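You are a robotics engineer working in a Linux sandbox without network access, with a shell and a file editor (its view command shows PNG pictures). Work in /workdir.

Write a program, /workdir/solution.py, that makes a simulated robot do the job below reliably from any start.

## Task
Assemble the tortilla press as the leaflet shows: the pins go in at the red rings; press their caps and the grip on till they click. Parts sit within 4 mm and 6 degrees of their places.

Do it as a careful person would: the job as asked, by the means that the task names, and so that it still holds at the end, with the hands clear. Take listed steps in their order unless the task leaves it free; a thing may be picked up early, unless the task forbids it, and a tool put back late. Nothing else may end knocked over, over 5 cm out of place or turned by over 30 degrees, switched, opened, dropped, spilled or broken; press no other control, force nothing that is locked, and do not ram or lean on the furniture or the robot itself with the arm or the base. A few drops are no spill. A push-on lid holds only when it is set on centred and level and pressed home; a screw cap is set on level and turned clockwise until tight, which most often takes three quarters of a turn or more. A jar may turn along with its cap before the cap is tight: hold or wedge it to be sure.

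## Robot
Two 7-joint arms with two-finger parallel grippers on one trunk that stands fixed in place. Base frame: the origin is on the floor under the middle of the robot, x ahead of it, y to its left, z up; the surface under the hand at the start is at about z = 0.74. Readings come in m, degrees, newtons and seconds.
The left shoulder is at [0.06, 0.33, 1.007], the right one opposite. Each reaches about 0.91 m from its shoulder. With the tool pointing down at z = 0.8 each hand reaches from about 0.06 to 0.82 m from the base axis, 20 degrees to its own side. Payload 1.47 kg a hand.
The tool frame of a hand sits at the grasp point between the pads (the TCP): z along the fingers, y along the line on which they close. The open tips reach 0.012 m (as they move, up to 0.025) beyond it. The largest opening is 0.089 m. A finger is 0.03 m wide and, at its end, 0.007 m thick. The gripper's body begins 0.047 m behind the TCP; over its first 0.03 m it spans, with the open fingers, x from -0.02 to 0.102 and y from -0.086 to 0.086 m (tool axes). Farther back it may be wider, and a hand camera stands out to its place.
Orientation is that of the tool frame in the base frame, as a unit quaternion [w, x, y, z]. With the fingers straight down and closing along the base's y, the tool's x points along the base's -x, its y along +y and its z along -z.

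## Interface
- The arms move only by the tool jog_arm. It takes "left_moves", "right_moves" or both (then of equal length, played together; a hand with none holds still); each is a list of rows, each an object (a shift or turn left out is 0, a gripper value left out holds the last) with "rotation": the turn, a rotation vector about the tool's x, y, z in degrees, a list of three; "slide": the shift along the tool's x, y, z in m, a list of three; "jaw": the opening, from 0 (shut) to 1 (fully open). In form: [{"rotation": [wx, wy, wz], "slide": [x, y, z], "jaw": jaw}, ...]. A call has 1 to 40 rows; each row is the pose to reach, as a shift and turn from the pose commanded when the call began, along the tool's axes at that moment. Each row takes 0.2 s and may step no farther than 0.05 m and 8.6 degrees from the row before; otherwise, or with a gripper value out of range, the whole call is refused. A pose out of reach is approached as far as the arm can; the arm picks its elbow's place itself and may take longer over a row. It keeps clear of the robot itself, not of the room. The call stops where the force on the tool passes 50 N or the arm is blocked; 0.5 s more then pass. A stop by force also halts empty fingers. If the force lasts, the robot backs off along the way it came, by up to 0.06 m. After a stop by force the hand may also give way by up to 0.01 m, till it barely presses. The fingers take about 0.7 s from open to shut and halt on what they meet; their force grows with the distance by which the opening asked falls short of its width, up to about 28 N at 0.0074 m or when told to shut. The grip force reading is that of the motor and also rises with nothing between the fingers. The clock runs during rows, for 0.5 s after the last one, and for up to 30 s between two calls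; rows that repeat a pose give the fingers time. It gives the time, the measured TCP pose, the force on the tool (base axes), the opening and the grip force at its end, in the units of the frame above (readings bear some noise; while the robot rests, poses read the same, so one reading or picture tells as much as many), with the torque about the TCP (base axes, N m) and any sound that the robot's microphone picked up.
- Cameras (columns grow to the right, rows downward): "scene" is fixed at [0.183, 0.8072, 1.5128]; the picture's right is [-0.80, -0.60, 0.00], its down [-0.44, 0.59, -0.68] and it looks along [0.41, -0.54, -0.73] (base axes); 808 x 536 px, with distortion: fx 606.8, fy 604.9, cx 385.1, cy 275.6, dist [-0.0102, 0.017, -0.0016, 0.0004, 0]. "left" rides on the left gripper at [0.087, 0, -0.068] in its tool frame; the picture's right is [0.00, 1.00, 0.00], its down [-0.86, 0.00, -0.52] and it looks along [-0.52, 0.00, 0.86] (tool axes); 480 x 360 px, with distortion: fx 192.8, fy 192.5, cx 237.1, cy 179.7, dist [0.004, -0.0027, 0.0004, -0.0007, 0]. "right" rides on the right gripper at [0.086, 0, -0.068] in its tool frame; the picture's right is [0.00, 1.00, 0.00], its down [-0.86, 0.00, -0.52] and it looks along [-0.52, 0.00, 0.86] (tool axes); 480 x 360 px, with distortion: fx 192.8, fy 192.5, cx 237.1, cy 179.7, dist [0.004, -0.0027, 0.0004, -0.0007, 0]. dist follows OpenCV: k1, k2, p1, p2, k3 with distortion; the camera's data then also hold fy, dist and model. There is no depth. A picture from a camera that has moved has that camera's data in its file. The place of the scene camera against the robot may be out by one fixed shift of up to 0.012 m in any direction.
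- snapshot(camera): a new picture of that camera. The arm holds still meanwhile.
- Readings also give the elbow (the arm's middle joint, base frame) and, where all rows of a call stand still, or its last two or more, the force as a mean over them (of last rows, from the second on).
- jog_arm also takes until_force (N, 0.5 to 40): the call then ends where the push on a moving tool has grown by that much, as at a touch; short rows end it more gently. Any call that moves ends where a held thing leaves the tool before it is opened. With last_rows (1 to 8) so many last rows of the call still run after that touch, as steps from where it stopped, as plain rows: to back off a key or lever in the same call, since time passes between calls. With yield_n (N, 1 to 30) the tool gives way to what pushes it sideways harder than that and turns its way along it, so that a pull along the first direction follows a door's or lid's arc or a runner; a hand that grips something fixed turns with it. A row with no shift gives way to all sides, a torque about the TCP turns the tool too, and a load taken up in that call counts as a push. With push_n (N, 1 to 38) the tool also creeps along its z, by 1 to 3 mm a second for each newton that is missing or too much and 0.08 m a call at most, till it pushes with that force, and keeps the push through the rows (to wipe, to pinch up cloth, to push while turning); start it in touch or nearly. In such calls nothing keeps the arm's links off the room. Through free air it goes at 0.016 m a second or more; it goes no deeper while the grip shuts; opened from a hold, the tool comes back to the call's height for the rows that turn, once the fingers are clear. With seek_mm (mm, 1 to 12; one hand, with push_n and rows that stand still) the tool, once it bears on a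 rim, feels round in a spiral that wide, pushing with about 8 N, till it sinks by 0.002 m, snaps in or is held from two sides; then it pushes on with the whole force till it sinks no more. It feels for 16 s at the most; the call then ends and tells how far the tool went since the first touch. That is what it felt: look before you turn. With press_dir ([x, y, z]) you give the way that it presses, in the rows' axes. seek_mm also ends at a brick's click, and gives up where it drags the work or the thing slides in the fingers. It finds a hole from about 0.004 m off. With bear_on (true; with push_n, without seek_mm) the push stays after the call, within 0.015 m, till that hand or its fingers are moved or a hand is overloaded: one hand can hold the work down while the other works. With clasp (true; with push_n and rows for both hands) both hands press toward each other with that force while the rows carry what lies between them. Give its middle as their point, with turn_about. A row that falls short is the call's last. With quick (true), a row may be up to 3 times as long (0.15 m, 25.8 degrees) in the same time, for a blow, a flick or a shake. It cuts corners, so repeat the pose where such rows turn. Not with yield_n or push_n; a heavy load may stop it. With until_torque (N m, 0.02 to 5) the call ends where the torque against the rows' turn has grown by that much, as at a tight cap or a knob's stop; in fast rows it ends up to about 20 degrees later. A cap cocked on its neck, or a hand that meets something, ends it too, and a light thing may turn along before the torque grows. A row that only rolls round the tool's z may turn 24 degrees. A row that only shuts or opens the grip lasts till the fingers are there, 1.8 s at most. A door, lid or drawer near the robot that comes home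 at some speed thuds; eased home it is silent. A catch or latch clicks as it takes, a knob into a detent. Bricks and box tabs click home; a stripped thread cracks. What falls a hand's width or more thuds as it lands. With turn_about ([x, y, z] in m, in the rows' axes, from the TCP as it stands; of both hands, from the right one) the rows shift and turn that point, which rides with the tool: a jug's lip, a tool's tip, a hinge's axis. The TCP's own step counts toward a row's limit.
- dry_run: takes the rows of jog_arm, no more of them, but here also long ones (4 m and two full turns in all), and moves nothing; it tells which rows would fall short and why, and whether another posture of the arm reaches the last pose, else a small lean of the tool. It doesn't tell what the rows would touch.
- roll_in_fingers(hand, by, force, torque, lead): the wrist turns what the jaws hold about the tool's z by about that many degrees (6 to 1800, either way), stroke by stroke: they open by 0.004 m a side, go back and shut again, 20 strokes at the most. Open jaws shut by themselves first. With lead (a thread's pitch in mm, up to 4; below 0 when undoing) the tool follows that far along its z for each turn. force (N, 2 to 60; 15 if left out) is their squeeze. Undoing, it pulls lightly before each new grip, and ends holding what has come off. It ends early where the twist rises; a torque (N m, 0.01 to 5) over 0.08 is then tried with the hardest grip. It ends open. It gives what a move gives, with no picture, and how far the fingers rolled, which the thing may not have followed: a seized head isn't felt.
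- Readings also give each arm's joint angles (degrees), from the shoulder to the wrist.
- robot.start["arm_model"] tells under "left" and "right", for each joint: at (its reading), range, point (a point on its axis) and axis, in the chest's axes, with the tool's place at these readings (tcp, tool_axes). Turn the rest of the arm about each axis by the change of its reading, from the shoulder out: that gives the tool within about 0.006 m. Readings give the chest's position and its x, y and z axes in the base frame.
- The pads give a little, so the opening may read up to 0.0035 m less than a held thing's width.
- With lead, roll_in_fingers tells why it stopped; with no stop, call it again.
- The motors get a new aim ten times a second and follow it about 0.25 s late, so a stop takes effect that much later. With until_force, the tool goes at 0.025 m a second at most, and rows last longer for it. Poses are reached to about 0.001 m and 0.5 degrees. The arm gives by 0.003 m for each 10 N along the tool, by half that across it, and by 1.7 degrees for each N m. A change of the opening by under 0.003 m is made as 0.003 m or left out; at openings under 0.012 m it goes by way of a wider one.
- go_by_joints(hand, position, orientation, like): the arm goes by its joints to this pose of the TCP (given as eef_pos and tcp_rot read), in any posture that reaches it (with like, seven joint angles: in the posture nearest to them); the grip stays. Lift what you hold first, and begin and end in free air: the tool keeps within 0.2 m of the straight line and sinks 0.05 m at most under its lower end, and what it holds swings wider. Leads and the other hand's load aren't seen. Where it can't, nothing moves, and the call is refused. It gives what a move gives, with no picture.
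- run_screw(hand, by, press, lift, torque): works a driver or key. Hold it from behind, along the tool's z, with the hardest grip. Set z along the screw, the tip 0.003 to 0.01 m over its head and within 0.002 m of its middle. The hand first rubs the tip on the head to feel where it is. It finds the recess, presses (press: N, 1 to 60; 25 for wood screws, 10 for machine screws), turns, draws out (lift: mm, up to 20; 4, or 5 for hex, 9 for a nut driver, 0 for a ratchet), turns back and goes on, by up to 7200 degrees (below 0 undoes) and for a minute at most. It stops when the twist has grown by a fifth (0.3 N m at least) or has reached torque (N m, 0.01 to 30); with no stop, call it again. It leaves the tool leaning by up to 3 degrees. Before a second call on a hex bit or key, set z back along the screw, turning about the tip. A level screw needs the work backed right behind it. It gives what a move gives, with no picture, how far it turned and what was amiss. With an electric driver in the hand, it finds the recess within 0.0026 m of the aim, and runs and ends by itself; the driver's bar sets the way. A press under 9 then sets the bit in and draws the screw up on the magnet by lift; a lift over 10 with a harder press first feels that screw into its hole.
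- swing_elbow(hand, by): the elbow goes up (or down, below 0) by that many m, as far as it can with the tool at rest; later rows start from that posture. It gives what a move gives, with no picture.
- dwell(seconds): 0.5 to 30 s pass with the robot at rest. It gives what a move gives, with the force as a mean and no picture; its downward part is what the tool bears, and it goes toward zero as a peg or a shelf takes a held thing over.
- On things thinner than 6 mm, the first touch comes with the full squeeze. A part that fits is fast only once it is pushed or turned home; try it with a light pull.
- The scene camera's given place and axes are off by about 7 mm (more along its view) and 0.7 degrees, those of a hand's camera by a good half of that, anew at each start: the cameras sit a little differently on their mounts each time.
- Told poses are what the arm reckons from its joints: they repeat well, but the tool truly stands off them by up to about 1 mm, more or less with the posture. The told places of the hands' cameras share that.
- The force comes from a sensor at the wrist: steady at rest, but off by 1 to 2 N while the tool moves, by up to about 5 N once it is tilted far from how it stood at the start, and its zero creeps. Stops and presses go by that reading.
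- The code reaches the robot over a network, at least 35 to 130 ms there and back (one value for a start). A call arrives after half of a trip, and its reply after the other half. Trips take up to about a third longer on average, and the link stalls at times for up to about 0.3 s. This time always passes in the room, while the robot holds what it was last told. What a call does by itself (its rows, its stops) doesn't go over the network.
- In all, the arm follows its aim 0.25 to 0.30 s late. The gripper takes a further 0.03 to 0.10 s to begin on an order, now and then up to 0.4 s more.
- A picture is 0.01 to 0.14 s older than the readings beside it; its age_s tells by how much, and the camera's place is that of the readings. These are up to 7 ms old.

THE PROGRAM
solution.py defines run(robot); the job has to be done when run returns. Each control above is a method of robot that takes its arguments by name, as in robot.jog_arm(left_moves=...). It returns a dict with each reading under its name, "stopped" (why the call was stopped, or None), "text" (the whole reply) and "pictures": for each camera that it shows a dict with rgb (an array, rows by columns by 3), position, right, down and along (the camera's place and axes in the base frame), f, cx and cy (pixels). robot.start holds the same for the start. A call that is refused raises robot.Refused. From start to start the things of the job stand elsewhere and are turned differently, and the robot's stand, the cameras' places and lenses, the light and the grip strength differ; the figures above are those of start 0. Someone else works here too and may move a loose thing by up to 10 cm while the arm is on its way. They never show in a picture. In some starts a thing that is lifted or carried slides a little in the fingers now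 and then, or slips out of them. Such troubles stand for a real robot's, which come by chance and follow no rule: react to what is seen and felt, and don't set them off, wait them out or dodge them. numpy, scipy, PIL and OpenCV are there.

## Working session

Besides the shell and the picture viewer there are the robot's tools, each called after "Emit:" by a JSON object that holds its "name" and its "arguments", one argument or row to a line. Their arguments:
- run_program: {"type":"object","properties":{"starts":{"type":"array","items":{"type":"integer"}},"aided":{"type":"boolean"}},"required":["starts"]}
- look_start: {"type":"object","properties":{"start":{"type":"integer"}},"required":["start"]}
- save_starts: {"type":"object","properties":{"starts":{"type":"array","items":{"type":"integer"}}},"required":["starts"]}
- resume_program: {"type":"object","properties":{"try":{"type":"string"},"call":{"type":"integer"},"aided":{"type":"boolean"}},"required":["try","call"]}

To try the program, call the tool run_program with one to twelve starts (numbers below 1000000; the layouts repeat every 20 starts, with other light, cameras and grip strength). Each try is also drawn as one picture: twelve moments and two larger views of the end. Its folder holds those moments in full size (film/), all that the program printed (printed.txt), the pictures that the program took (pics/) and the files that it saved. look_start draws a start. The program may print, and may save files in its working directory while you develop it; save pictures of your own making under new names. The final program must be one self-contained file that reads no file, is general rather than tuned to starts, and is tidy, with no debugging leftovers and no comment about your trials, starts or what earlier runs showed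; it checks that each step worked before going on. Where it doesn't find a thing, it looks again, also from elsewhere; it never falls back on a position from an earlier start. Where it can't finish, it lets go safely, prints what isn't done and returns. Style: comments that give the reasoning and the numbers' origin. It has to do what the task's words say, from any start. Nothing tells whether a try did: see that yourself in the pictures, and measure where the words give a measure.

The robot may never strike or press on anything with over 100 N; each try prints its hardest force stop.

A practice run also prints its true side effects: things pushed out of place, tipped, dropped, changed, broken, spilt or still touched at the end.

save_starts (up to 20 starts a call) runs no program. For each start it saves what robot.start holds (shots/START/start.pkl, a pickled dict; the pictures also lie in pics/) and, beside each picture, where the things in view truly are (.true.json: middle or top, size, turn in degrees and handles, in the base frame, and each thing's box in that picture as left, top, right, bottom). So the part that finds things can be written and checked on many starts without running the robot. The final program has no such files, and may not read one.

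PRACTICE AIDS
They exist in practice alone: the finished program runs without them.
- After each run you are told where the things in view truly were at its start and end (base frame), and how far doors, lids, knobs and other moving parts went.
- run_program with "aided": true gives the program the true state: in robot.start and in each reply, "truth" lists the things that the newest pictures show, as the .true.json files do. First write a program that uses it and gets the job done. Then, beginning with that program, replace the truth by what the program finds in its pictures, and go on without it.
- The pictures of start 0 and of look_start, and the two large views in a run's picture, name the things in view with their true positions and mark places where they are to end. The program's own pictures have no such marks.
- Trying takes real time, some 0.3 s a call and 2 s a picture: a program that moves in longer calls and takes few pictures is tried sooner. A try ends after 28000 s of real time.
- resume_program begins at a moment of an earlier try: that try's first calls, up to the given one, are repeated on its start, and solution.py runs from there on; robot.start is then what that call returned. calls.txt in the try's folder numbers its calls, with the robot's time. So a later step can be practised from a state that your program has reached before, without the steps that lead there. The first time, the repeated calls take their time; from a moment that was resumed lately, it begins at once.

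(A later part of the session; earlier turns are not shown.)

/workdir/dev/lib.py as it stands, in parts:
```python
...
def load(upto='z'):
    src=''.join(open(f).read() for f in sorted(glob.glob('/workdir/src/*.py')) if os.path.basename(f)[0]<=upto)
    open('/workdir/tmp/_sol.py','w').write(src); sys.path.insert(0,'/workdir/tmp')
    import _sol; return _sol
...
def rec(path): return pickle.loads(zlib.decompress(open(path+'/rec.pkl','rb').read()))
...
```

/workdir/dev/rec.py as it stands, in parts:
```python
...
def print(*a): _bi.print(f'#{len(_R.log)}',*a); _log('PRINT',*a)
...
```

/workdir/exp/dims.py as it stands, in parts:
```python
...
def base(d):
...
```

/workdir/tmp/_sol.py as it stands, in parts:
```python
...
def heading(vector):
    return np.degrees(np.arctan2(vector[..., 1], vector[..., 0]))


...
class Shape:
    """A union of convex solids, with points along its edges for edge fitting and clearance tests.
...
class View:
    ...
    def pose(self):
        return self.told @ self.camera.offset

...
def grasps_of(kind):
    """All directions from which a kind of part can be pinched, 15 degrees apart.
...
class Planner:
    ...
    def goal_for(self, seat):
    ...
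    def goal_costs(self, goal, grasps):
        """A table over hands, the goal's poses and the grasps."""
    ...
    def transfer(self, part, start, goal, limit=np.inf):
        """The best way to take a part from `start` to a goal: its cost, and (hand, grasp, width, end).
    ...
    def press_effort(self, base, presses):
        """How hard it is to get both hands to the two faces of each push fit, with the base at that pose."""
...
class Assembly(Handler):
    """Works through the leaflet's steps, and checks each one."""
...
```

```bash
cd /workdir; cat dev/lg.sh; grep -h SKEW runs/012*/log.txt | paste - - | cut -c1-90; grep -v "jog\|dry" runs/012_start58/log.txt | awk '/SURVEY/{p=1} p' | head -50 | cut -c1-260
```

```text
#!/bin/bash
# lg.sh dir from_pattern [lines] [width]
sed -n "/$2/,\$p" runs/$1/log.txt | grep -v "go_by" | sed 's/stopped in row \([0-9]*\) ([a-z]* hand): the force on the tool changed by as much as was asked.*/TOUCH \1/; s/ el\[.*\] *$//; s/, /,/g; s/   */ /g' | head -${3:-80} | cut -c1-${4:-150}
  SKEW 1.6 [np.float64(-0.8), np.float64(-1.6), np.float64(-1.1)]	  SKEW 0.2 [np.float64(-
  SKEW 0.5 [np.float64(0.1), np.float64(-0.3), np.float64(-0.5)]	  SKEW 0.4 [np.float64(0.
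  SKEW 1.1 [np.float64(-1.1), np.float64(-0.1), np.float64(-0.6)]	  SKEW 1.0 [np.float64(0
  SKEW 1.4 [np.float64(-0.9), np.float64(-1.1), np.float64(-1.4)]	  SKEW 0.2 [np.float64(0
  SKEW 2.3 [np.float64(-2.3), np.float64(-0.7), np.float64(-1.1)]	  SKEW 0.6 [np.float64(0
  SKEW 1.2 [np.float64(-1.2), np.float64(-0.5), np.float64(-0.4)]	  SKEW 1.0 [np.float64(-
  SKEW 1.3 [np.float64(-0.7), np.float64(-1.3), np.float64(-1.3)]	  SKEW 0.3 [np.float64(0
  SKEW 3.4 [np.float64(0.1), np.float64(2.2), np.float64(3.4)]	  SKEW 0.6 [np.float64(-0.4
  SKEW 0.6 [np.float64(0.5), np.float64(0.6), np.float64(0.5)]	  SKEW 1.2 [np.float64(-0.0
  SKEW 1.0 [np.float64(-0.7), np.float64(-0.8), np.float64(-1.0)]	  SKEW 0.7 [np.float64(0
SURVEY base[632, 155, 740]/-94 lid[618, 419, 739]/179 lever[621, -10, 740]/-97 grip[824, 42, 752]/26 pin[548, -198, 760]/65 pin[499, -175, 760]/65 cap[663, -183, 750]/93 cap[639, -129, 750]/57
STEP lid
 PLAN lid left [617.5, 409.7, 785.7] 89/0 -> [640.5, 154.4, 816.1] 176/0 final
 PICK lid
  # 29 t72 go_by_joints   R [400.5, -519.4, 1000.3] -130/1 w88.7 F[-0.3, 0.3, 0.1] el[0.03, -0.32, 1.3] 
  # 33 snap left
      fit lid 0.63 [0.4, -0.2, 0.1] [0.0, -0.0, 0.0]
  # 42 snap right
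      fit base 0.67 [-0.4, 0.5, -0.0] [0.1, 0.1, -0.0]
      fit lid 0.43 [-0.2, 0.7, 0.8] [-0.1, 0.2, 0.2]
      fit lid 0.43 [-0.1, 0.8, 0.9] [-0.2, 0.2, 0.2]
    sight [93.2, 0.9, 0.7]
 GUIDE [93.2, 0.9, 0.7]
    short 75.1
  # 44 snap right
      fit base 0.62 [0.0, -0.0, -0.4] [0.1, 0.0, 0.1]
      fit lid 0.45 [-0.1, -0.2, 0.2] [-0.4, 0.2, 0.0]
      fit lid 0.46 [-0.0, -0.3, 0.3] [-0.6, 0.2, 0.1]
    sight [75.7, 1.2, 0.9]
    short 75.7
  # 47 snap right
      fit base 0.61 [0.1, -0.1, -0.4] [0.1, -0.0, -0.0]
      fit lid 0.46 [-0.1, 0.0, 0.0] [-0.3, 0.2, 0.0]
      fit lid 0.47 [-0.1, -0.0, 0.1] [-0.4, 0.2, 0.1]
    sight [75.8, 2.0, 0.6]
    short 47.8
  # 50 snap right
      fit base 0.58 [-0.1, -0.2, -0.7] [0.0, 0.0, 0.1]
      fit lid 0.49 [-0.0, 0.0, -0.1] [0.1, -0.0, 0.1]
      fit lid 0.48 [-0.0, -0.0, -0.1] [0.2, -0.0, 0.0]
    sight [48.0, 1.3, 0.4]
    short 1.1
 EXAMINE [1.1, 2.0, 0.6]
  # 56 t127 go_by_joints   R [400.2, -519.7, 1000.1] -130/0 w88.7 F[0.0, -0.1, -0.1] el[0.03, -0.32, 1.3] 
  # 60 snap left
      fit base 0.63 [0.7, -0.6, -0.4] [-0.0, -0.1, -0.1]
      fit lid 0.71 [-1.9, 0.1, -0.1] [0.0, 0.0, 0.1]
DONE lid [-0.1  1.9  0.2]
STEP lid's pin
 PLAN pin right [541.4, -211.3, 782.1] 65/15 -> [731.4, 82.4, 813.6] 90/33 final
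 PICK pin
  # 63 t139 go_by_joints   L [400.1, 519.7, 1001.1] 130/0 w88.7 F[0.1, -0.3, -0.2] el[0.03, 0.32, 1.3] 
  # 67 snap right
      fit pin 0.75 [0.7, 0.5, -0.0] [0.0, 0.0, 0.5]
  # 77 snap left
      fit base 0.70 [-0.4, 0.2, 0.1] [-0.0, 0.1, -0.1]
    sight [121.5, 0.5, 0.4]
 GUIDE [121.5, 0.5, 0.4]
  # 78 snap right
      fit pin 0.80 [1.0, 0.3, -0.6] [-0.0, -0.5, -0.0]
```

View /workdir/runs/012_start58/film.png

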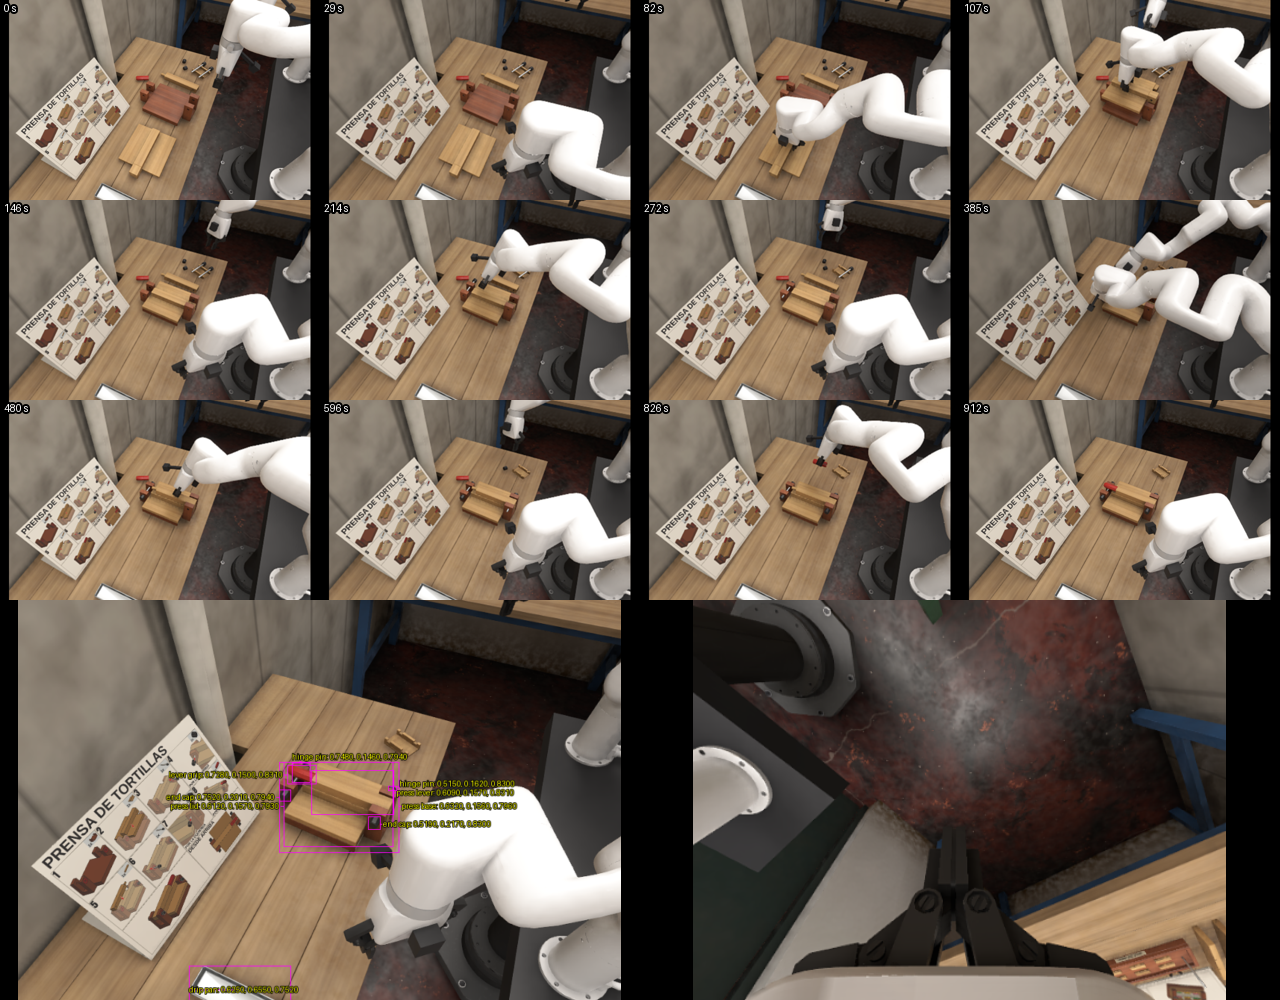

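```bash
cd /workdir; dev/lg.sh 012_start57 "STEP lid$" 135 135 | grep -v "dry\|PICK"
```

```text
STEP lid
 PLAN lid left [593.2,449.5,787.2] 137/15 -> [663.9,171.3,817.7] -176/15 final
 # 26 t69 jog R [432.7,-423.5,990.5] -158/0 w88.8 F[-0.06,0.23,0.2]
 # 27 t72 jog R [400.2,-520.3,1000.1] -130/0 w88.8 F[0.25,0.08,0.11]
 # 30 t77 jog L [584.2,457.6,889.9] 138/15 w44.3 F[0.45,0.03,-0.02]
 # 31 t80 jog 10.0 L [584.7,457.1,830.8] 138/15 w44.3 F[-0.07,0.0,0.25] 
 # 32 snap left
 fit lid 0.79 [-0.7,0.3,0.1] [-0.0,-0.0,0.1]
 # 33 t83 jog 10.0 L [593.9,450.8,787.8] 137/15 w44.3 F[0.02,0.14,0.27] 
 # 34 t85 jog L [593.6,450.6,787.9] 137/15 w35.9 F[-0.23,0.09,0.88]
 # 35 t91 jog 10.0 L [593.4,451.1,923.7] 137/15 w35.9 F[-0.04,0.11,-4.59] 
 # 37 t95 jog L [663.7,171.6,923.6] -176/15 w35.9 F[0.09,-0.13,-4.51]
 # 38 t96 jog 10.0 L [663.3,171.0,910.5] -175/15 w35.9 F[0.06,-0.14,-4.52] 
 # 40 t102 jog R [656.3,-13.7,1030.3] -180/40 w88.8 F[0.45,0.6,0.32]
 # 41 snap right
 fit base 0.73 [-1.2,-0.8,-0.6] [-0.1,0.1,-0.0]
 fit lid 0.71 [-0.2,-1.1,-4.9] [-0.7,0.4,-0.1]
 sight [88.0,1.2,0.6]
 GUIDE [88.0,1.2,0.6]
 # 42 t106 jog 4.0 L [662.3,172.4,870.9] -176/15 w35.9 F[0.18,0.17,-4.4] 
 short 48.3
 # 43 snap right
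 fit base 0.69 [-0.1,0.2,-1.0] [-0.0,-0.0,-0.1]
 fit lid 0.74 [-0.5,-0.3,-0.7] [-0.2,0.0,0.2]
 sight [48.0,1.4,0.6]
 # 44 t111 jog 4.0 L [664.2,172.4,824.3] -176/15 w35.9 F[-0.1,-0.17,-0.38] TOUCH 20
 short 1.4
 # 45 t113 jog L [664.2,172.3,824.4] -176/15 w40.3 F[-0.07,0.01,-0.35]
 # 46 t116 jog 10.0 L [652.2,170.9,867.2] -176/15 w40.3 F[-0.06,-0.04,0.0] 
 EXAMINE [1.4,1.0,0.3]
 # 48 t121 jog R [400.5,-520.0,999.7] -130/0 w88.8 F[0.05,-0.21,0.05]
 # 50 t125 jog 10.0 L [652.1,171.6,901.6] -176/15 w40.3 F[-0.13,0.35,0.21] 
 # 52 t128 jog L [591.8,152.0,943.5] -150/20 w88.8 F[-0.08,0.05,0.18]
 # 53 snap left
 fit base 0.78 [1.7,0.9,-0.1] [0.2,-0.1,0.1]
 fit lid 0.79 [-0.3,0.6,-0.3] [0.1,-0.1,-0.2]
DONE lid [-0.3 0.7 0.2]
STEP lid's pin
 PLAN pin left [554.9,-183.1,782.1] 68/15 -> [768.9,120.1,814.3] 90/33 final
 # 55 t137 jog L [558.6,-171.1,889.7] 68/15 w30.0 F[0.03,0.12,-0.03]
 # 56 t141 jog 10.0 L [559.6,-172.4,826.0] 67/15 w30.0 F[0.07,0.0,0.43] 
 # 57 snap left
 fit pin 0.78 [-1.3,-0.7,0.1] [-0.0,0.0,0.3]
 # 58 t144 jog 10.0 L [555.6,-184.0,782.4] 68/15 w30.0 F[0.06,0.13,0.27] 
 # 59 t145 jog L [555.7,-184.0,782.5] 68/15 w21.2 F[0.12,0.1,0.39]
 # 60 t151 jog 10.0 L [554.6,-183.4,908.0] 68/15 w21.2 F[-0.01,-0.01,-0.45] 
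 # 62 t155 jog L [778.5,-1.1,908.6] 90/34 w21.2 F[0.26,0.24,-0.48]
 # 63 t160 jog 10.0 L [778.3,-1.7,815.1] 90/33 w21.2 F[-0.1,0.14,-0.25] 
 # 65 t167 jog R [585.3,-128.8,1010.3] 124/39 w88.8 F[0.35,0.54,0.43]
 # 66 t168 jog R [591.8,-115.0,1010.4] 120/40 w88.8 F[0.25,0.5,0.28]
 # 67 snap right
 fit base 0.82 [-1.6,0.7,0.4] [0.1,0.1,-0.0]
 sight [124.2,0.7,0.3]
 GUIDE [124.2,0.7,0.3]
 # 68 snap left
 fit pin 0.66 [1.2,-0.2,-0.1] [0.0,2.5,0.0]
 line_up [-0.0,-0.0,-0.0]
 # 69 t172 jog 6.0 L [776.7,22.7,815.2] 91/33 w21.2 F[0.0,0.0,-0.5] TOUCH 13
 short 97.8
 # 70 snap right
 fit base 0.81 [-1.3,1.1,0.4] [0.4,0.0,0.3]
 sight [99.8,1.4,0.7]
 # 71 t174 jog 20 L [779.1,0.6,814.0] 91/32 w21.2 F[0.02,0.17,-0.64] 
 # 72 snap left
 fit pin 0.75 [-0.2,-0.2,0.2] [-0.0,0.4,-0.0]
 line_up [0.0,0.0,0.0]
 # 73 t178 jog 6.0 L [775.9,25.2,818.2] 91/32 w21.2 F[0.0,0.1,-0.6] TOUCH 14
 short 97.4
 # 74 snap right
 fit base 0.73 [-1.1,0.5,0.2] [0.5,-0.0,0.4]
 sight [99.4,4.8,1.2]
 # 75 t180 jog 20 L [778.2,2.4,818.2] 91/32 w21.2 F[0.28,0.35,-0.45] 
 # 76 snap left
 fit pin 0.66 [-0.1,-0.0,-0.0] [0.0,0.3,0.0]
 line_up [0.0,0.0,0.0]
 # 77 t184 jog 6.0 L [778.3,27.8,814.8] 91/32 w21.2 F[0.2,0.2,-0.7] TOUCH 15
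 short 96.8
 # 78 snap right
 fit base 0.72 [-1.0,-0.1,-0.3] [0.4,-0.1,0.4]
 sight [98.8,2.2,1.2]
 # 79 t186 jog 20 L [780.5,5.0,815.0] 91/32 w21.2 F[0.08,0.2,-0.6] 
 # 80 snap left
 fit pin 0.66 [-0.2,-0.1,0.1] [-0.0,0.4,-0.0]
 line_up [-0.0,-0.0,0.0]
 # 81 t189 jog 6.0 L [778.5,29.8,815.8] 92/32 w21.2 F[0.2,0.4,-0.3] TOUCH 13
 short 96.6
 # 82 snap right
 fit base 0.65 [-0.6,1.3,0.0] [0.6,-0.1,0.3]
 sight [97.8,4.1,0.4]
 # 83 t192 jog 20 L [781.7,5.2,814.7] 92/32 w21.2 F[0.2,0.23,-0.74] 
 # 84 snap left
 fit pin 0.67 [-0.3,-0.0,0.2] [-0.0,0.4,-0.0]
 line_up [0.0,0.0,-0.0]
 # 85 t195 jog 6.0 L [782.8,34.0,816.7] 93/32 w21.2 F[1.06,-5.53,-0.29] TOUCH 16
 short 94.1
 # 86 snap right
 fit base 0.66 [-1.3,0.6,-0.1] [0.6,-0.1,0.5]
 sight [96.4,2.5,0.8]
PRINT lid's pin: the lid's pin does not go in
 # 87 t198 jog 20 L [785.5,9.0,816.4] 93/32 w21.2 F[0.23,0.1,-0.66] 
 # 89 t200 jog R [481.8,-9.4,1078.7] 90/40 w88.8 F[-0.17,0.54,0.45]
 # 90 snap right
 fit base 0.60 [-0.4,-1.6,-1.8] [0.1,-0.3,0.7]
 sight [123.5,4.9,1.5]
 GUIDE [123.5,4.9,1.5]
 # 91 snap left
 fit pin 0.74 [0.1,0.0,-0.4] [-0.0,1.0,-0.0]
 line_up [0.0,0.0,0.0]
 # 92 t204 jog 6.0 L [783.8,35.2,813.5] 94/32 w21.2 F[0.2,0.2,-0.5] TOUCH 15
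 short 96.9
 # 93 snap right
 fit base 0.71 [-0.6,0.1,-0.8] [0.2,-0.2,0.7]
 sight [98.8,2.5,1.5]
 # 94 t206 jog 20 L [786.1,12.0,814.2] 94/32 w21.2 F[0.24,0.25,-0.5] 
 # 95 snap left
 fit pin 0.73 [0.2,0.0,-0.1] [-0.0,1.3,-0.0]
 line_up [0.0,0.0,0.0]
 # 96 t210 jog 6.0 L [785.6,45.8,815.0] 95/32 w21.2 F[-0.59,-0.51,-1.06] 
 short 87.4
 # 97 snap right
 fit base 0.76 [-0.5,-0.5,-0.8] [0.1,-0.1,0.4]
 sight [88.6,2.3,0.7]
 # 98 t214 jog 6.0 L [783.5,69.6,814.6] 96/32 w21.2 F[0.19,0.02,-0.65] 
 short 64.6
 # 99 snap right
 fit base 0.77 [-0.1,-0.2,-0.7] [0.0,-0.1,0.2]
 sight [65.0,2.0,0.2]
 # 100 t217 jog 6.0 L [778.0,97.9,815.3] 96/32 w21.2 F[0.0,-0.4,1.8] TOUCH 13
 short 36.2
 # 101 snap right
 fit base 0.80 [-0.1,-0.1,-0.6] [0.0,-0.1,0.1]
 sight [36.5,2.7,0.3]
 # 102 t219 jog 20 L [779.3,92.8,813.7] 96/32 w21.2 F[0.26,0.08,0.15] 
```

View /workdir/runs/012_start57/film.png

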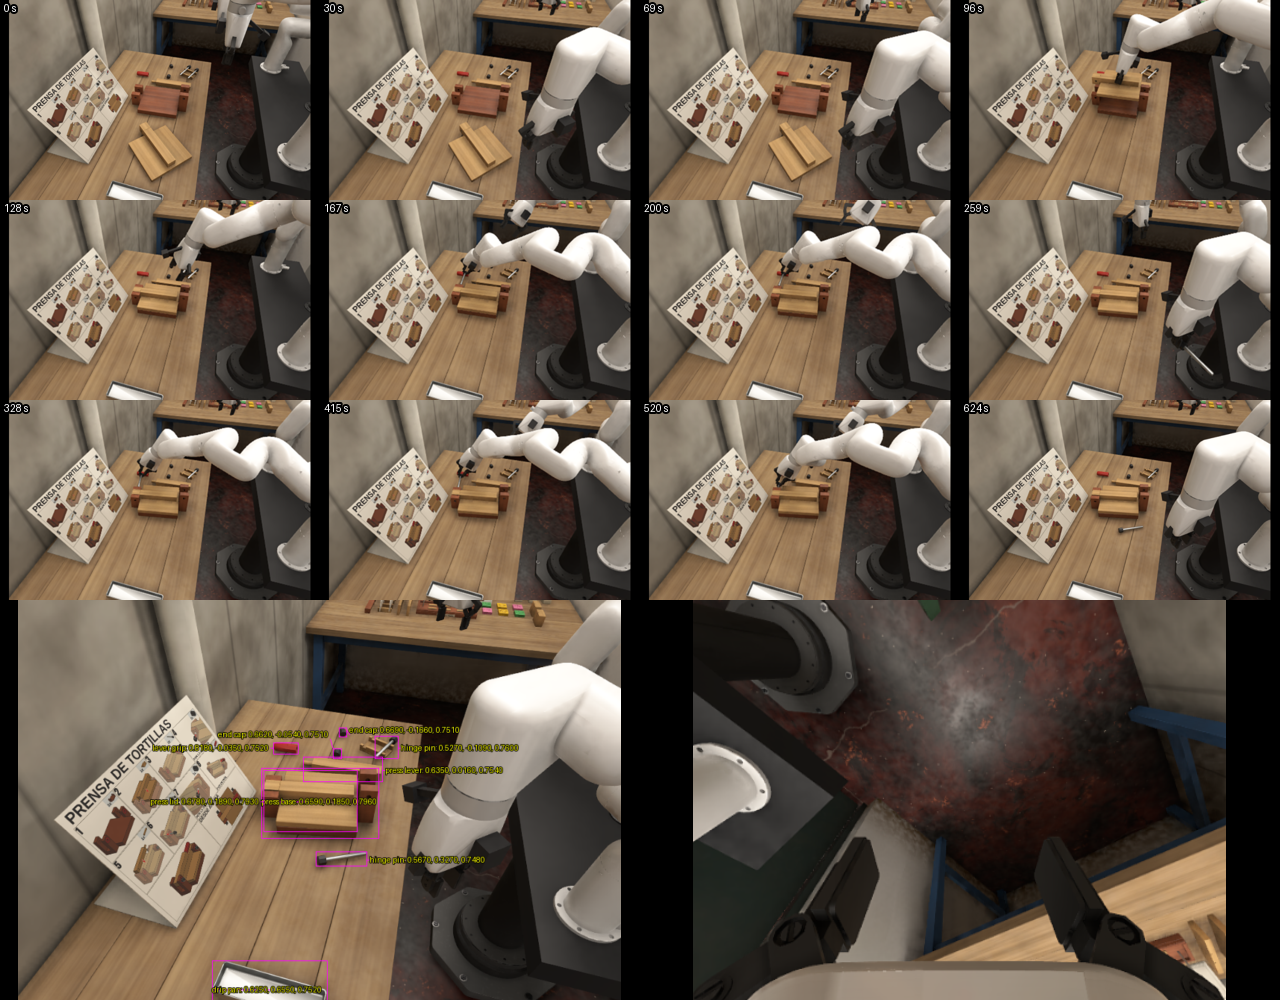

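```bash
cd /workdir; cat dev/show.py dev/lib.py; python dev/show.py runs/012_start57 2 2 68@120,60,360,280 72@120,60,360,280 84@120,60,360,280 67@150,80,390,300
```

```text
# show.py run_dir scale cols n[@x0,y0,x1,y1] ... : snapshots by call number, with the fits made on them
import sys; sys.path.insert(0,'dev')
from lib import *
S=load('h'); globals().update({k:v for k,v in vars(S).items() if not k.startswith('__')})
d=sys.argv[1]; sc=float(sys.argv[2]); cols=int(sys.argv[3]); s,log=rec(d); fits=pickle.load(open(d+'/fits.pkl','rb')); w=World(); shapes={p.name:p.shape for p in w.parts+[w.rest]}
ims=[]
for a in sys.argv[4:]:
    raw=a.endswith('r'); a=a.rstrip('r'); n=int(a.split('@')[0]); name,k,r=log[n-1]; c=k['camera']
    last=[x[2] for x in log[:n] if x[0]=='jog_arm'][-1]; cam=Camera(); v=View(r['pictures'][c],cam,last[c+'_width']); th={}
    v.image=r['pictures'][c]['rgb'].astype(np.float32)
    for m,ns,offs,pn,score,T,g in fits:
        if n in ns and m<=n+0:
            cam.offset=offs[ns.index(n)]
            if pn not in th or score>th[pn][0]-0.08*0: th[pn]=(score,T)
    im=overlay(S,v,[] if raw else [(shapes[p],T) for p,(q,T) in th.items()],sc)
    if '@' in a: x0,y0,x1,y1=(int(float(q)*sc) for q in a.split('@')[1].split(',')); im=im[y0:y1,x0:x1].copy()
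    cv2.putText(im,f'{n} '+' '.join(f'{p} {q:.2f}' for p,(q,T) in th.items()),(4,14),0,0.5,(0,255,0),1); ims.append(im)
h=max(i.shape[0] for i in ims); wd=max(i.shape[1] for i in ims)
ims=[np.pad(i,((0,h-i.shape[0]),(0,wd-i.shape[1]),(0,0))) for i in ims]; ims+=[ims[0]*0]*(-len(ims)%cols)
cv2.imwrite('tmp/a.png',np.vstack([np.hstack(ims[k:k+cols]) for k in range(0,len(ims),cols)]))
import sys,glob,pickle,json,os,time
ns={}
def load(upto='z'):
    src=''.join(open(f).read() for f in sorted(glob.glob('/workdir/src/*.py')) if os.path.basename(f)[0]<=upto)
    open('/workdir/tmp/_sol.py','w').write(src); sys.path.insert(0,'/workdir/tmp')
    import _sol; return _sol
def truth(i):
    th={}
    for c in('scene','left','right'):
        for t in json.load(open(f'/workdir/shots/{i%20}/pics/000_{c}.true.json'))['things']: th[t['name'],tuple(t['centre'])]=t
    return list(th.values())
import numpy as np, cv2
def overlay(S,view,things,scale=3,extra=()):
    im=cv2.resize(np.clip(view.image,0,255).astype(np.uint8)[...,::-1],None,fx=scale,fy=scale,interpolation=cv2.INTER_CUBIC)
    for k,(sh,T) in enumerate(things):
        i=S.visible_edges(view,sh,T,[t for j,t in enumerate(things) if j!=k])
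        for u in view.pixels(S.carry(T,sh.points[i])): cv2.circle(im,tuple(((u+.5)*scale-.5).round().astype(int)),1,(255,255,0),-1)
    for sh,T in extra:
        for u in view.pixels(S.carry(T,sh.points)): cv2.circle(im,tuple(((u+.5)*scale-.5).round().astype(int)),1,(255,0,255),-1)
    return im
NAMES={'base':'press base','lid':'press lid','lever':'press lever','grip':'lever grip','pin':'hinge pin','cap':'end cap','pin rest':'pin rest'}
CENTRE={'lid':(0,.02,0),'lever':(0,.014,0),'pin':(.05,0,0)}; YAW={'pin':180,'cap':-99,'grip':-90}
def true_pose(S,name,t):
    z={'pin':.7603,'cap':.7505,'grip':.7525}.get(name,.74)
    return S.frame(*t['centre'][:2],z,t['yaw']+YAW.get(name,0))@S.frame(*-np.array(CENTRE.get(name,(0,0,0))))
def errors(S,w,i):
    out=[]
    for p in w.parts+[w.rest]:
        if p.pose is None: out.append(f'{p.name}:MISSING'); continue
        T=min((true_pose(S,p.name,t) for t in truth(i) if t['name']==NAMES[p.name]),key=lambda T:np.linalg.norm(T[:3,3]-p.pose[:3,3]))
        d=np.linalg.norm(T[:3,3]-p.pose[:3,3])*1000; a=S.wrap(S.heading(p.pose[:,0])-S.heading(T[:,0]))
        if p.name in('cap','grip','pin rest'): a=(a+90)%180-90
        out.append(f'{p.name[-4:]}:{d:.1f}/{a:.0f}'+('!!' if d>5 or abs(a)>(8 if p.name!='cap' else 99) else ''))
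    return ' '.join(out)
import zlib
def rec(path): return pickle.loads(zlib.decompress(open(path+'/rec.pkl','rb').read()))
class _Stop(BaseException): pass
class Fake:
    """Replays a run's replies; after `upto` calls it stops, or (free) pretends that moves succeed."""
    class Refused(Exception): pass
    def __init__(s,start,log,upto): s.start,s.log,s.upto,s.n=start,log,upto,0
    def __getattr__(s,name):
        def call(**k):
            if s.n>=s.upto or s.log[s.n][0]!=name: raise _Stop(name)
            s.n+=1; r=s.log[s.n-1][2]
            if isinstance(r,str): raise s.Refused(r)
            return r
        return call
def job_at(S,run,upto):
    """The state of a run after so many calls, as a job of the present code."""
    cache=f'/workdir/tmp/job_{run}_{upto}.pkl'; start,log=rec('/workdir/runs/'+run)
    if not os.path.exists(cache):
        src=open(f'/workdir/runs/{run}/solution.py').read().split('# ---- development recorder')[0]; ns={'print':lambda *a:None}; exec(src,ns)
        jobs=[]; init=ns['Assembly'].__init__
        def keep(self,robot): jobs.append(self); init(self,robot)
        ns['Assembly'].__init__=keep; f=Fake(start,log,upto)
        try: ns['run'](f)
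        except _Stop: pass
        j=jobs[0]; w=j.world; assert f.n==upto,f.n
        pickle.dump(dict(parts=[{k:v for k,v in vars(p).items() if k not in('kind','shape')} for p in w.parts+[w.rest]],mounted=[w.parts.index(p) for p in w.mounted],cams={h:(c.offset,c.wood) for h,c in j.cameras.items()},
             room=[(sh.solids,T) for sh,T in w.room],inland=w.inland,bare=w.bare,arms={k:v for k,v in vars(j.arms).items() if k!='robot'},busy=j.busy),open(cache,'wb'))
    st=pickle.load(open(cache,'rb')); job=S.Assembly(Fake(start,log,0)); w=job.world
    for p,d in zip(w.parts+[w.rest],st['parts']): vars(p).update(d)
    w.mounted=[w.parts[k] for k in st['mounted']]; vars(job.arms).update(st['arms']); job.busy=st['busy']
    for h,(o,wd) in st['cams'].items(): job.cameras[h].offset,job.cameras[h].wood=o,wd
    w.room=[(S.Shape(s,spacing=0.02 if k==2 else 1),T) for k,(s,T) in enumerate(st['room'])]; w.inland,w.bare=st['inland'],st['bare']; job.log=log
    return job
def view_at(S,job,n):
    name,k,r=job.log[n-1]; c=k['camera']; last=[x[2] for x in job.log[:n] if x[0] in('jog_arm','go_by_joints','swing_elbow') and not isinstance(x[2],str)][-1]; o=S.OTHER[c]
    w,x,y,z=last[o+'_tcp_rot']; return S.View(r['pictures'][c],job.cameras[c],last[c+'_width'],(S.hand_shape(last[o+'_width']),S.pose_of(last[o+'_eef_pos'],S.Rotation.from_quat([x,y,z,w]))))
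def dd(S,T):
    sp,l=S.spin_and_lean(T); return f'{(T[:3,3]*1000).round().astype(int).tolist()} {sp:.0f}/{np.linalg.norm(l):.0f}'
def tp(S,s,o): w,x,y,z=s[o+'_tcp_rot']; return S.pose_of(s[o+'_eef_pos'],S.Rotation.from_quat([x,y,z,w]))
def surveyed(S,run):
    """The survey of a recorded run, redone by the present code."""
    cache=f'/workdir/tmp/sv_{run}.pkl'
    if not os.path.exists(cache):
        s,log=rec('/workdir/runs/'+run); shots=[]; last=s
        for n,k,rr in log:
            if n in('jog_arm','go_by_joints') and not isinstance(rr,str): last=rr
            if n=='snapshot' and len(shots)<6: shots.append((k['camera'],rr['pictures'][k['camera']],tp(S,last,S.OTHER[k['camera']])))
        pickle.dump((s,shots),open(cache,'wb'))
    s,shots=pickle.load(open(cache,'rb'))
    class R: start=s
    job=S.Assembly(R); views=[S.View(p,job.cameras[c],.089,(S.hand_shape(.089),T)) for c,p,T in shots]
    job.sweep=lambda:views; job.locate=lambda p:None; job.survey(); return job,views
def cached(S,run):
    """(job with the cached survey result, views)"""
    s,shots=pickle.load(open(f'/workdir/tmp/sv_{run}.pkl','rb')); res=pickle.load(open(f'/workdir/tmp/svres_{run}.pkl','rb'))
    class R: start=s
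    job=S.Assembly(R); w=job.world
    for h in S.SIDE: job.cameras[h].offset,job.cameras[h].wood=res['cams'][h]
    for p,T in zip(w.parts+[w.rest],res['poses']): p.pose=T
    return job,[S.View(p,job.cameras[c],.089,(S.hand_shape(.089),T)) for c,p,T in shots]
def true_way(S,p,i):
    T=min((true_pose(S,p.name,t) for t in truth(i) if t['name']==NAMES[p.name]),key=lambda T:np.linalg.norm(T[:3,3]-p.pose[:3,3]))
    return p.pose@S.frame(yaw=90*round(S.heading((np.linalg.inv(p.pose)@T)[:,0])/90))
RUNS=lambda:sorted(os.path.basename(f)[6:-4] for f in glob.glob('/workdir/tmp/svres_*.pkl'))
def shots_after(run,tag):
    """Call numbers of the snapshots that follow a log line starting with tag, up to the next capital tag."""
    out=[]; on=False
    for l in open(f'/workdir/runs/{run}/log.txt'):
        if l.strip().startswith(tag): on=True
        elif l.strip()[:3].isupper() and l.strip()[0].isalpha(): on=False
        elif on and ' snap ' in l: out.append(int(l.split()[1]))
    return out
def view_in(S,run,n,_c={}):
    if _c.get('run')!=run: _c.update(run=run,log=rec('/workdir/runs/'+run)[1],st=pickle.load(open(f'/workdir/runs/{run}/state0.pkl','rb')),fits=pickle.load(open(f'/workdir/runs/{run}/fits.pkl','rb')))
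    log=_c['log']; c=log[n-1][1]['camera']; cam=S.Camera(); cam.offset,cam.wood=_c['st']['cams'][c]
    last=[x[2] for x in log[:n] if x[0] in('jog_arm','go_by_joints','swing_elbow') and not isinstance(x[2],str)][-1]; o=S.OTHER[c]
    return S.View(log[n-1][2]['pictures'][c],cam,last[c+'_width'],(S.hand_shape(last[o+'_width']),tp(S,last,o))),[f for f in _c['fits'] if f[0]==n]
```

View /workdir/tmp/a.png

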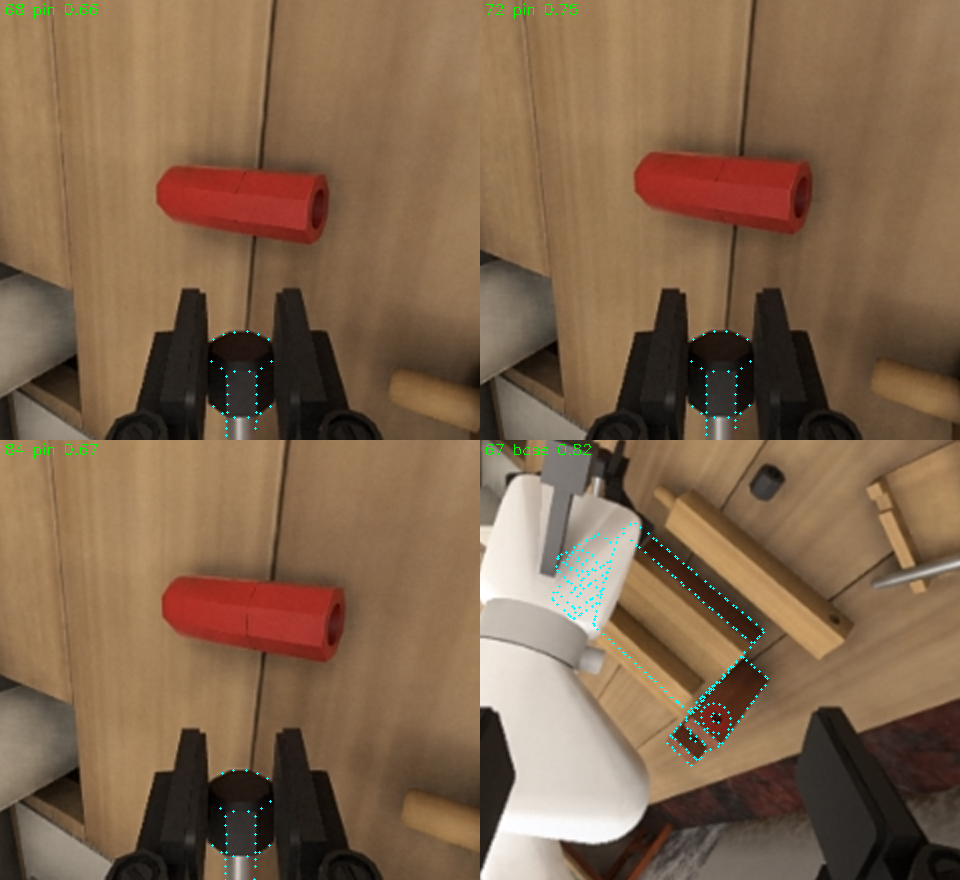

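```bash
cd /workdir; cat > dev/t24.py <<'EOF'
# goal costs of the pins over recorded states
import os; os.environ['OMP_NUM_THREADS']=os.environ['OPENBLAS_NUM_THREADS']='1'
import sys; sys.path.insert(0,'dev')
from lib import *
S=load('h')
def job_state(run,k):
    st=pickle.load(open(f'runs/{run}/state{k}.pkl','rb')); cache=f'tmp/sv_{run}.pkl'
    s=pickle.load(open(cache,'rb'))[0] if os.path.exists(cache) else rec('runs/'+run)[0]
    class R: start=s
    job=S.Assembly(R); w=job.world
    for p,(T,f) in zip(w.parts+[w.rest],st['parts']): p.pose,p.front_known=T,f
    w.mounted=[w.parts[i] for i in st['mounted']]
    for h,(o,wd) in st['cams'].items(): job.cameras[h].offset,job.cameras[h].wood=o,wd
    w.room=[(S.Shape(s,spacing=0.02 if i==2 else 1),T) for i,(s,T) in enumerate(st['room'])]; w.inland,w.bare=st['inland']/1000,st['bare']/1000
    return job
if __name__=='__main__':
  for run in sorted(os.path.basename(d) for a in sys.argv[1:] for d in glob.glob(f'runs/{a}*')):
    job=job_state(run,1); P=job.planner; w=job.world; o=f'{run[-7:]} base {(w.base.pose[:2,3]*1000).round()} {S.heading(w.base.pose[:,0]):.0f}'
    for k in (1,4):
        seat=job.seats[k]; g=P.goal_for(seat); c=P.goal_costs(g,S.grasps_of(seat.part.kind)[0]); o+=f' | pin{k} L{c[0].min():.1f} R{c[1].min():.1f}'
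        if k==1: cost,plan=P.transfer(seat.part,seat.part.pose,g); o+=f' direct {cost:.1f} {plan and plan[0]}'
    print(o,'| press',[round(float(P.press_effort(w.base.pose,[s])),1) for s in job.seats if s.snaps],flush=True)
EOF
python dev/t24.py 011 012
```

```text
start40 base [634. 202.] -89 | pin1 L2.0 R1.0 direct 4.6 left | pin4 L1.5 R0.1 | press [0.9, 0.2, 1.2]
start41 base [558. 112.] 82 | pin1 L0.0 R1.9 direct inf None | pin4 L0.1 R3.2 | press [0.2, 0.3, 0.8]
start42 base [601. 154.] -97 | pin1 L1.9 R0.3 direct 1.8 right | pin4 L1.5 R0.2 | press [0.4, 0.3, 0.9]
start43 base [584.  73.] -91 | pin1 L2.0 R0.1 direct 1.0 right | pin4 L1.6 R0.1 | press [0.3, 0.2, 0.8]
start44 base [558. 157.] -87 | pin1 L1.9 R0.3 direct 1.3 right | pin4 L1.5 R0.1 | press [0.3, 0.2, 0.7]
start45 base [591. 273.] -86 | pin1 L1.7 R1.4 direct 2.9 left | pin4 L1.5 R0.2 | press [1.2, 0.2, 0.8]
start46 base [640. 146.] -87 | pin1 L2.2 R0.8 direct 2.7 right | pin4 L1.6 R0.1 | press [0.8, 0.2, 1.1]
start47 base [606. 203.] -94 | pin1 L1.8 R0.6 direct 2.7 right | pin4 L1.5 R0.2 | press [0.6, 0.3, 0.9]
start48 base [518. 132.] -179 | pin1 L0.2 R0.1 direct 1.2 right | pin4 L0.6 R0.1 | press [0.7, 0.5, 0.1]
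start49 base [600. 154.] -87 | pin1 L2.0 R0.5 direct 2.1 right | pin4 L1.6 R0.1 | press [0.5, 0.2, 0.8]
start50 base [611. 137.] -91 | pin1 L2.0 R0.4 direct 2.1 right | pin4 L1.6 R0.1 | press [0.5, 0.2, 1.1]
start51 base [605. 167.] -83 | pin1 L2.0 R0.6 direct 2.5 right | pin4 L1.6 R0.1 | press [0.7, 0.2, 0.7]
start52 base [593.  99.] -91 | pin1 L2.0 R0.3 direct 1.2 right | pin4 L1.6 R0.1 | press [0.4, 0.2, 0.8]
start53 base [630. 173.] -105 | pin1 L1.7 R0.4 direct 2.2 right | pin4 L1.5 R0.3 | press [0.6, 0.3, 1.3]
start54 base [615. 179.] 84 | pin1 L0.0 R2.4 direct 4.5 left | pin4 L0.1 Rinf | press [0.3, 0.5, 1.1]
start55 base [612. 175.] -78 | pin1 L2.0 R0.8 direct 3.3 right | pin4 L1.6 R0.0 | press [0.8, 0.2, 0.7]
start56 base [600. 180.] -93 | pin1 L1.8 R0.4 direct 2.3 right | pin4 L1.5 R0.2 | press [0.5, 0.2, 1.2]
start57 base [660. 171.] -86 | pin1 L2.3 R1.3 direct 7.5 left | pin4 L1.6 R0.1 | press [1.3, 0.2, 1.2]
start58 base [631. 155.] -94 | pin1 L2.1 R0.5 direct 2.5 right | pin4 L1.5 R0.1 | press [0.6, 0.2, 1.2]
start59 base [659.  96.] -91 | pin1 L2.7 R0.6 direct 2.4 right | pin4 L1.6 R0.1 | press [0.8, 0.2, 1.2]
start62 base [600. 154.] -96 | pin1 L1.9 R0.3 direct 1.8 right | pin4 L1.5 R0.2 | press [0.4, 0.3, 0.9]
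start64 base [558. 159.] -87 | pin1 L1.9 R0.3 direct 1.4 right | pin4 L1.5 R0.1 | press [0.4, 0.2, 0.7]
start66 base [638. 147.] -86 | pin1 L2.2 R0.8 direct 2.7 right | pin4 L1.6 R0.1 | press [0.8, 0.2, 1.1]
start67 base [606. 203.] -94 | pin1 L1.8 R0.6 direct 2.7 right | pin4 L1.5 R0.2 | press [0.6, 0.3, 0.9]
```

```bash
cd /workdir; dev/lg.sh 012_start54 "STEP lever$" 200 150 | grep -v "dry\|jog [LR]" | head -100
```

```text
STEP lever
 FIND_FRONT lever
 # 178 t439 jog 10.0 R [444.4,164.2,887.0] 150/0 w88.9 F[0.1,0.12,0.27] 
 # 181 t444 jog 10.0 R [660.9,-10.2,882.5] -150/20 w88.9 F[0.03,0.22,0.21] 
 # 182 snap right
 fit lever 0.63 [0.3,0.4,-0.2] [-0.0,-0.0,-0.0]
 fit lever 0.56 [-0.3,-0.4,-0.2] [0.0,0.0,-0.1]
 signs 0.63 0.48
 PLAN lever right [749.8,11.3,772.4] -176/30 -> [550.0,-33.1,773.3] -90/30 stage
 PICK lever
 # 183 t447 jog 10.0 R [661.6,-10.3,899.2] -150/20 w88.9 F[-0.06,-0.02,0.09] 
 # 186 t455 jog 10.0 R [727.6,10.8,811.3] -176/30 w44.0 F[0.0,0.02,-0.06] 
 # 187 snap right
 fit lever 0.78 [0.2,0.1,-0.3] [-0.0,0.0,0.1]
 # 188 t458 jog 10.0 R [749.7,10.2,771.4] -176/30 w44.0 F[0.06,0.03,0.22] 
 LAY_DOWN lever
 # 190 t466 jog 10.0 R [749.9,10.0,908.0] -176/30 w36.1 F[-0.13,0.17,-1.15] 
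 # 193 t477 jog 10.0 R [549.7,-33.2,802.4] -90/30 w36.1 F[0.33,0.02,-0.78] 
 # 194 snap right
 fit lever 0.55 [0.1,0.1,0.2] [0.2,-0.0,-0.0]
 # 195 t478 jog 4.0 R [550.2,-33.8,792.3] -90/30 w36.1 F[0.3,-0.1,0.2] TOUCH 3
 # 197 t482 jog 10.0 R [549.5,-56.3,831.4] -90/30 w40.7 F[0.23,-0.1,0.28] 
 PLAN lever left [550.0,-32.3,771.6] 90/15 -> [615.6,177.5,848.9] 174/15 final
 PICK lever
 # 198 t486 jog 10.0 R [549.6,-56.2,903.1] -90/30 w40.7 F[0.21,0.05,0.25] 
 # 201 t493 jog 10.0 R [400.1,-520.1,999.6] -130/0 w40.7 F[0.04,0.17,0.16] 
 # 205 t505 jog 10.0 L [549.1,-20.5,815.2] 90/15 w44.0 F[-0.4,-0.24,0.03] 
 # 206 snap left
 fit lever 0.14 [1.7,0.8,0.0] [0.0,0.0,-0.1]
 fit lever 0.14 [4.6,-2.9,-0.0] [-0.0,0.0,3.9]
 fit lever 0.14 [-6.4,4.6,-0.0] [-0.0,-0.0,175.9]
 fit lever 0.14 [-4.2,0.0,0.0] [-0.0,-0.0,-4.1]
 fit lever 0.08 [2.0,0.0,0.0] [-0.0,0.0,7.8]
 fit lever 0.23 [1.6,-0.5,0.0] [0.0,-0.0,175.8]
 fit lever 0.07 [4.2,8.2,-0.0] [-0.0,0.0,4.3]
 fit lever 0.07 [-0.6,-3.0,-0.0] [-0.0,-0.0,-1.8]
 fit lever 0.13 [1.0,0.0,-0.0] [-0.0,0.0,-4.2]
 LOCATE lever
 # 207 t511 jog 10.0 L [549.4,-19.8,901.5] 90/15 w44.0 F[-0.71,0.01,0.46] 
 # 210 snap left
 fit lever 0.61 [3.8,-9.3,-0.0] [0.0,-0.0,-0.1]
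PRINT lever: the lever was not where it had been
 PLAN lever left [553.9,-29.2,771.1] 90/45 -> [603.3,178.8,848.4] 174/45 final
 PICK lever
 # 213 t524 jog 10.0 L [553.4,2.8,802.8] 90/45 w44.9 F[-0.71,0.14,0.24] 
 # 214 snap left
 fit lever 0.08 [-7.4,8.0,0.0] [0.0,-0.0,-0.2]
 fit lever 0.10 [1.1,-0.5,0.0] [0.0,0.0,179.8]
 fit lever 0.12 [1.0,1.5,0.0] [-0.0,0.0,179.8]
 fit lever 0.39 [1.2,2.4,0.0] [0.0,-0.0,3.9]
 fit lever 0.12 [-2.8,-7.7,0.0] [0.0,0.0,3.7]
 fit lever 0.50 [1.2,-3.6,0.0] [0.0,0.0,0.0]
 fit lever 0.13 [2.2,-0.9,0.0] [-0.0,-0.0,175.3]
 fit lever 0.10 [-1.4,-6.8,-0.0] [-0.0,-0.0,-5.0]
 fit lever 0.11 [0.6,-8.3,-0.0] [0.0,0.0,-177.0]
PRINT lever: the lever has moved
 # 215 t528 jog 20 L [553.6,34.8,833.7] 90/45 w44.9 F[-0.56,-0.09,0.29] 
 # 216 t532 jog 10.0 L [553.8,35.0,902.7] 90/45 w44.9 F[-0.65,-0.02,0.42] 
 # 219 snap left
 # 222 snap left
 # 225 snap left
 # 231 snap right
 # 234 snap right
 # 237 snap right
 STOCK
 FIND_FRONT lever
 # 240 t574 jog 10.0 R [459.7,-29.5,880.6] -180/20 w88.4 F[0.02,-0.21,0.2] 
 # 241 snap right
 fit lever 0.51 [3.7,-0.6,0.2] [0.0,0.0,-0.0]
 fit lever 0.56 [-4.1,0.6,0.1] [0.0,-0.0,-0.3]
 signs 0.56 0.04
 # 242 snap right
 fit lever 0.55 [-4.1,0.6,0.1] [0.0,-0.0,-0.3]
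 fit lever 0.51 [3.7,-0.6,0.2] [0.0,0.0,-0.0]
 signs 0.55 -0.04
 PLAN lever left [554.9,-29.1,771.3] 90/45 -> [617.6,178.9,848.3] 174/45 final
 PICK lever
 # 243 t576 jog 10.0 R [459.5,-28.8,891.5] -180/20 w88.4 F[0.02,-0.09,0.14] 
 # 246 t582 jog 10.0 R [399.9,-519.6,999.4] -130/0 w88.4 F[0.07,-0.12,0.27] 
 # 250 t595 jog 10.0 L [554.6,2.7,803.3] 90/45 w44.9 F[-0.33,-0.31,0.27] 
 # 251 snap left
 fit lever 0.39 [-8.6,0.4,0.0] [0.0,-0.0,-0.9]
 fit lever 0.10 [0.6,-4.0,0.0] [0.0,-0.0,-176.8]
 fit lever 0.12 [2.0,6.0,-0.0] [-0.0,0.0,-176.9]
 fit lever 0.37 [-3.6,-12.8,-0.0] [0.0,0.0,3.0]
 fit lever 0.16 [1.6,2.4,-0.0] [0.0,-0.0,3.3]
 fit lever 0.11 [-3.3,-4.2,-0.0] [0.0,-0.0,2.8]
 fit lever 0.10 [-6.5,-6.9,-0.0] [-0.0,0.0,172.9]
 fit lever 0.10 [1.2,0.0,-0.0] [0.0,0.0,179.4]
 fit lever 0.07 [3.7,-5.6,-0.0] [-0.0,-0.0,4.4]
 LOCATE lever
 # 252 t601 jog 10.0 L [555.4,2.9,902.3] 90/45 w44.9 F[-0.57,-0.32,0.34] 
 # 255 snap left
 fit lever 0.50 [-3.3,-1.5,0.1] [0.0,0.0,-0.9]
 fit lever 0.54 [0.4,-0.7,0.0] [0.0,0.0,179.2]
 fit lever 0.26 [0.4,-4.4,0.1] [-0.0,-0.0,178.8]
 fit lever 0.27 [0.8,-5.0,0.0] [0.0,-0.0,179.3]
 fit lever 0.20 [1.0,-2.5,0.1] [0.0,-0.0,-1.3]
 fit lever 0.36 [1.2,-6.2,0.0] [-0.0,0.0,-0.8]
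 fit lever 0.55 [1.8,-1.9,0.1] [-0.0,-0.0,-1.5]
```

```bash
cd /workdir; python dev/show.py runs/012_start54 1 3 182r 194r 206r 210r 241r 255r
```

```text
(no output)
```

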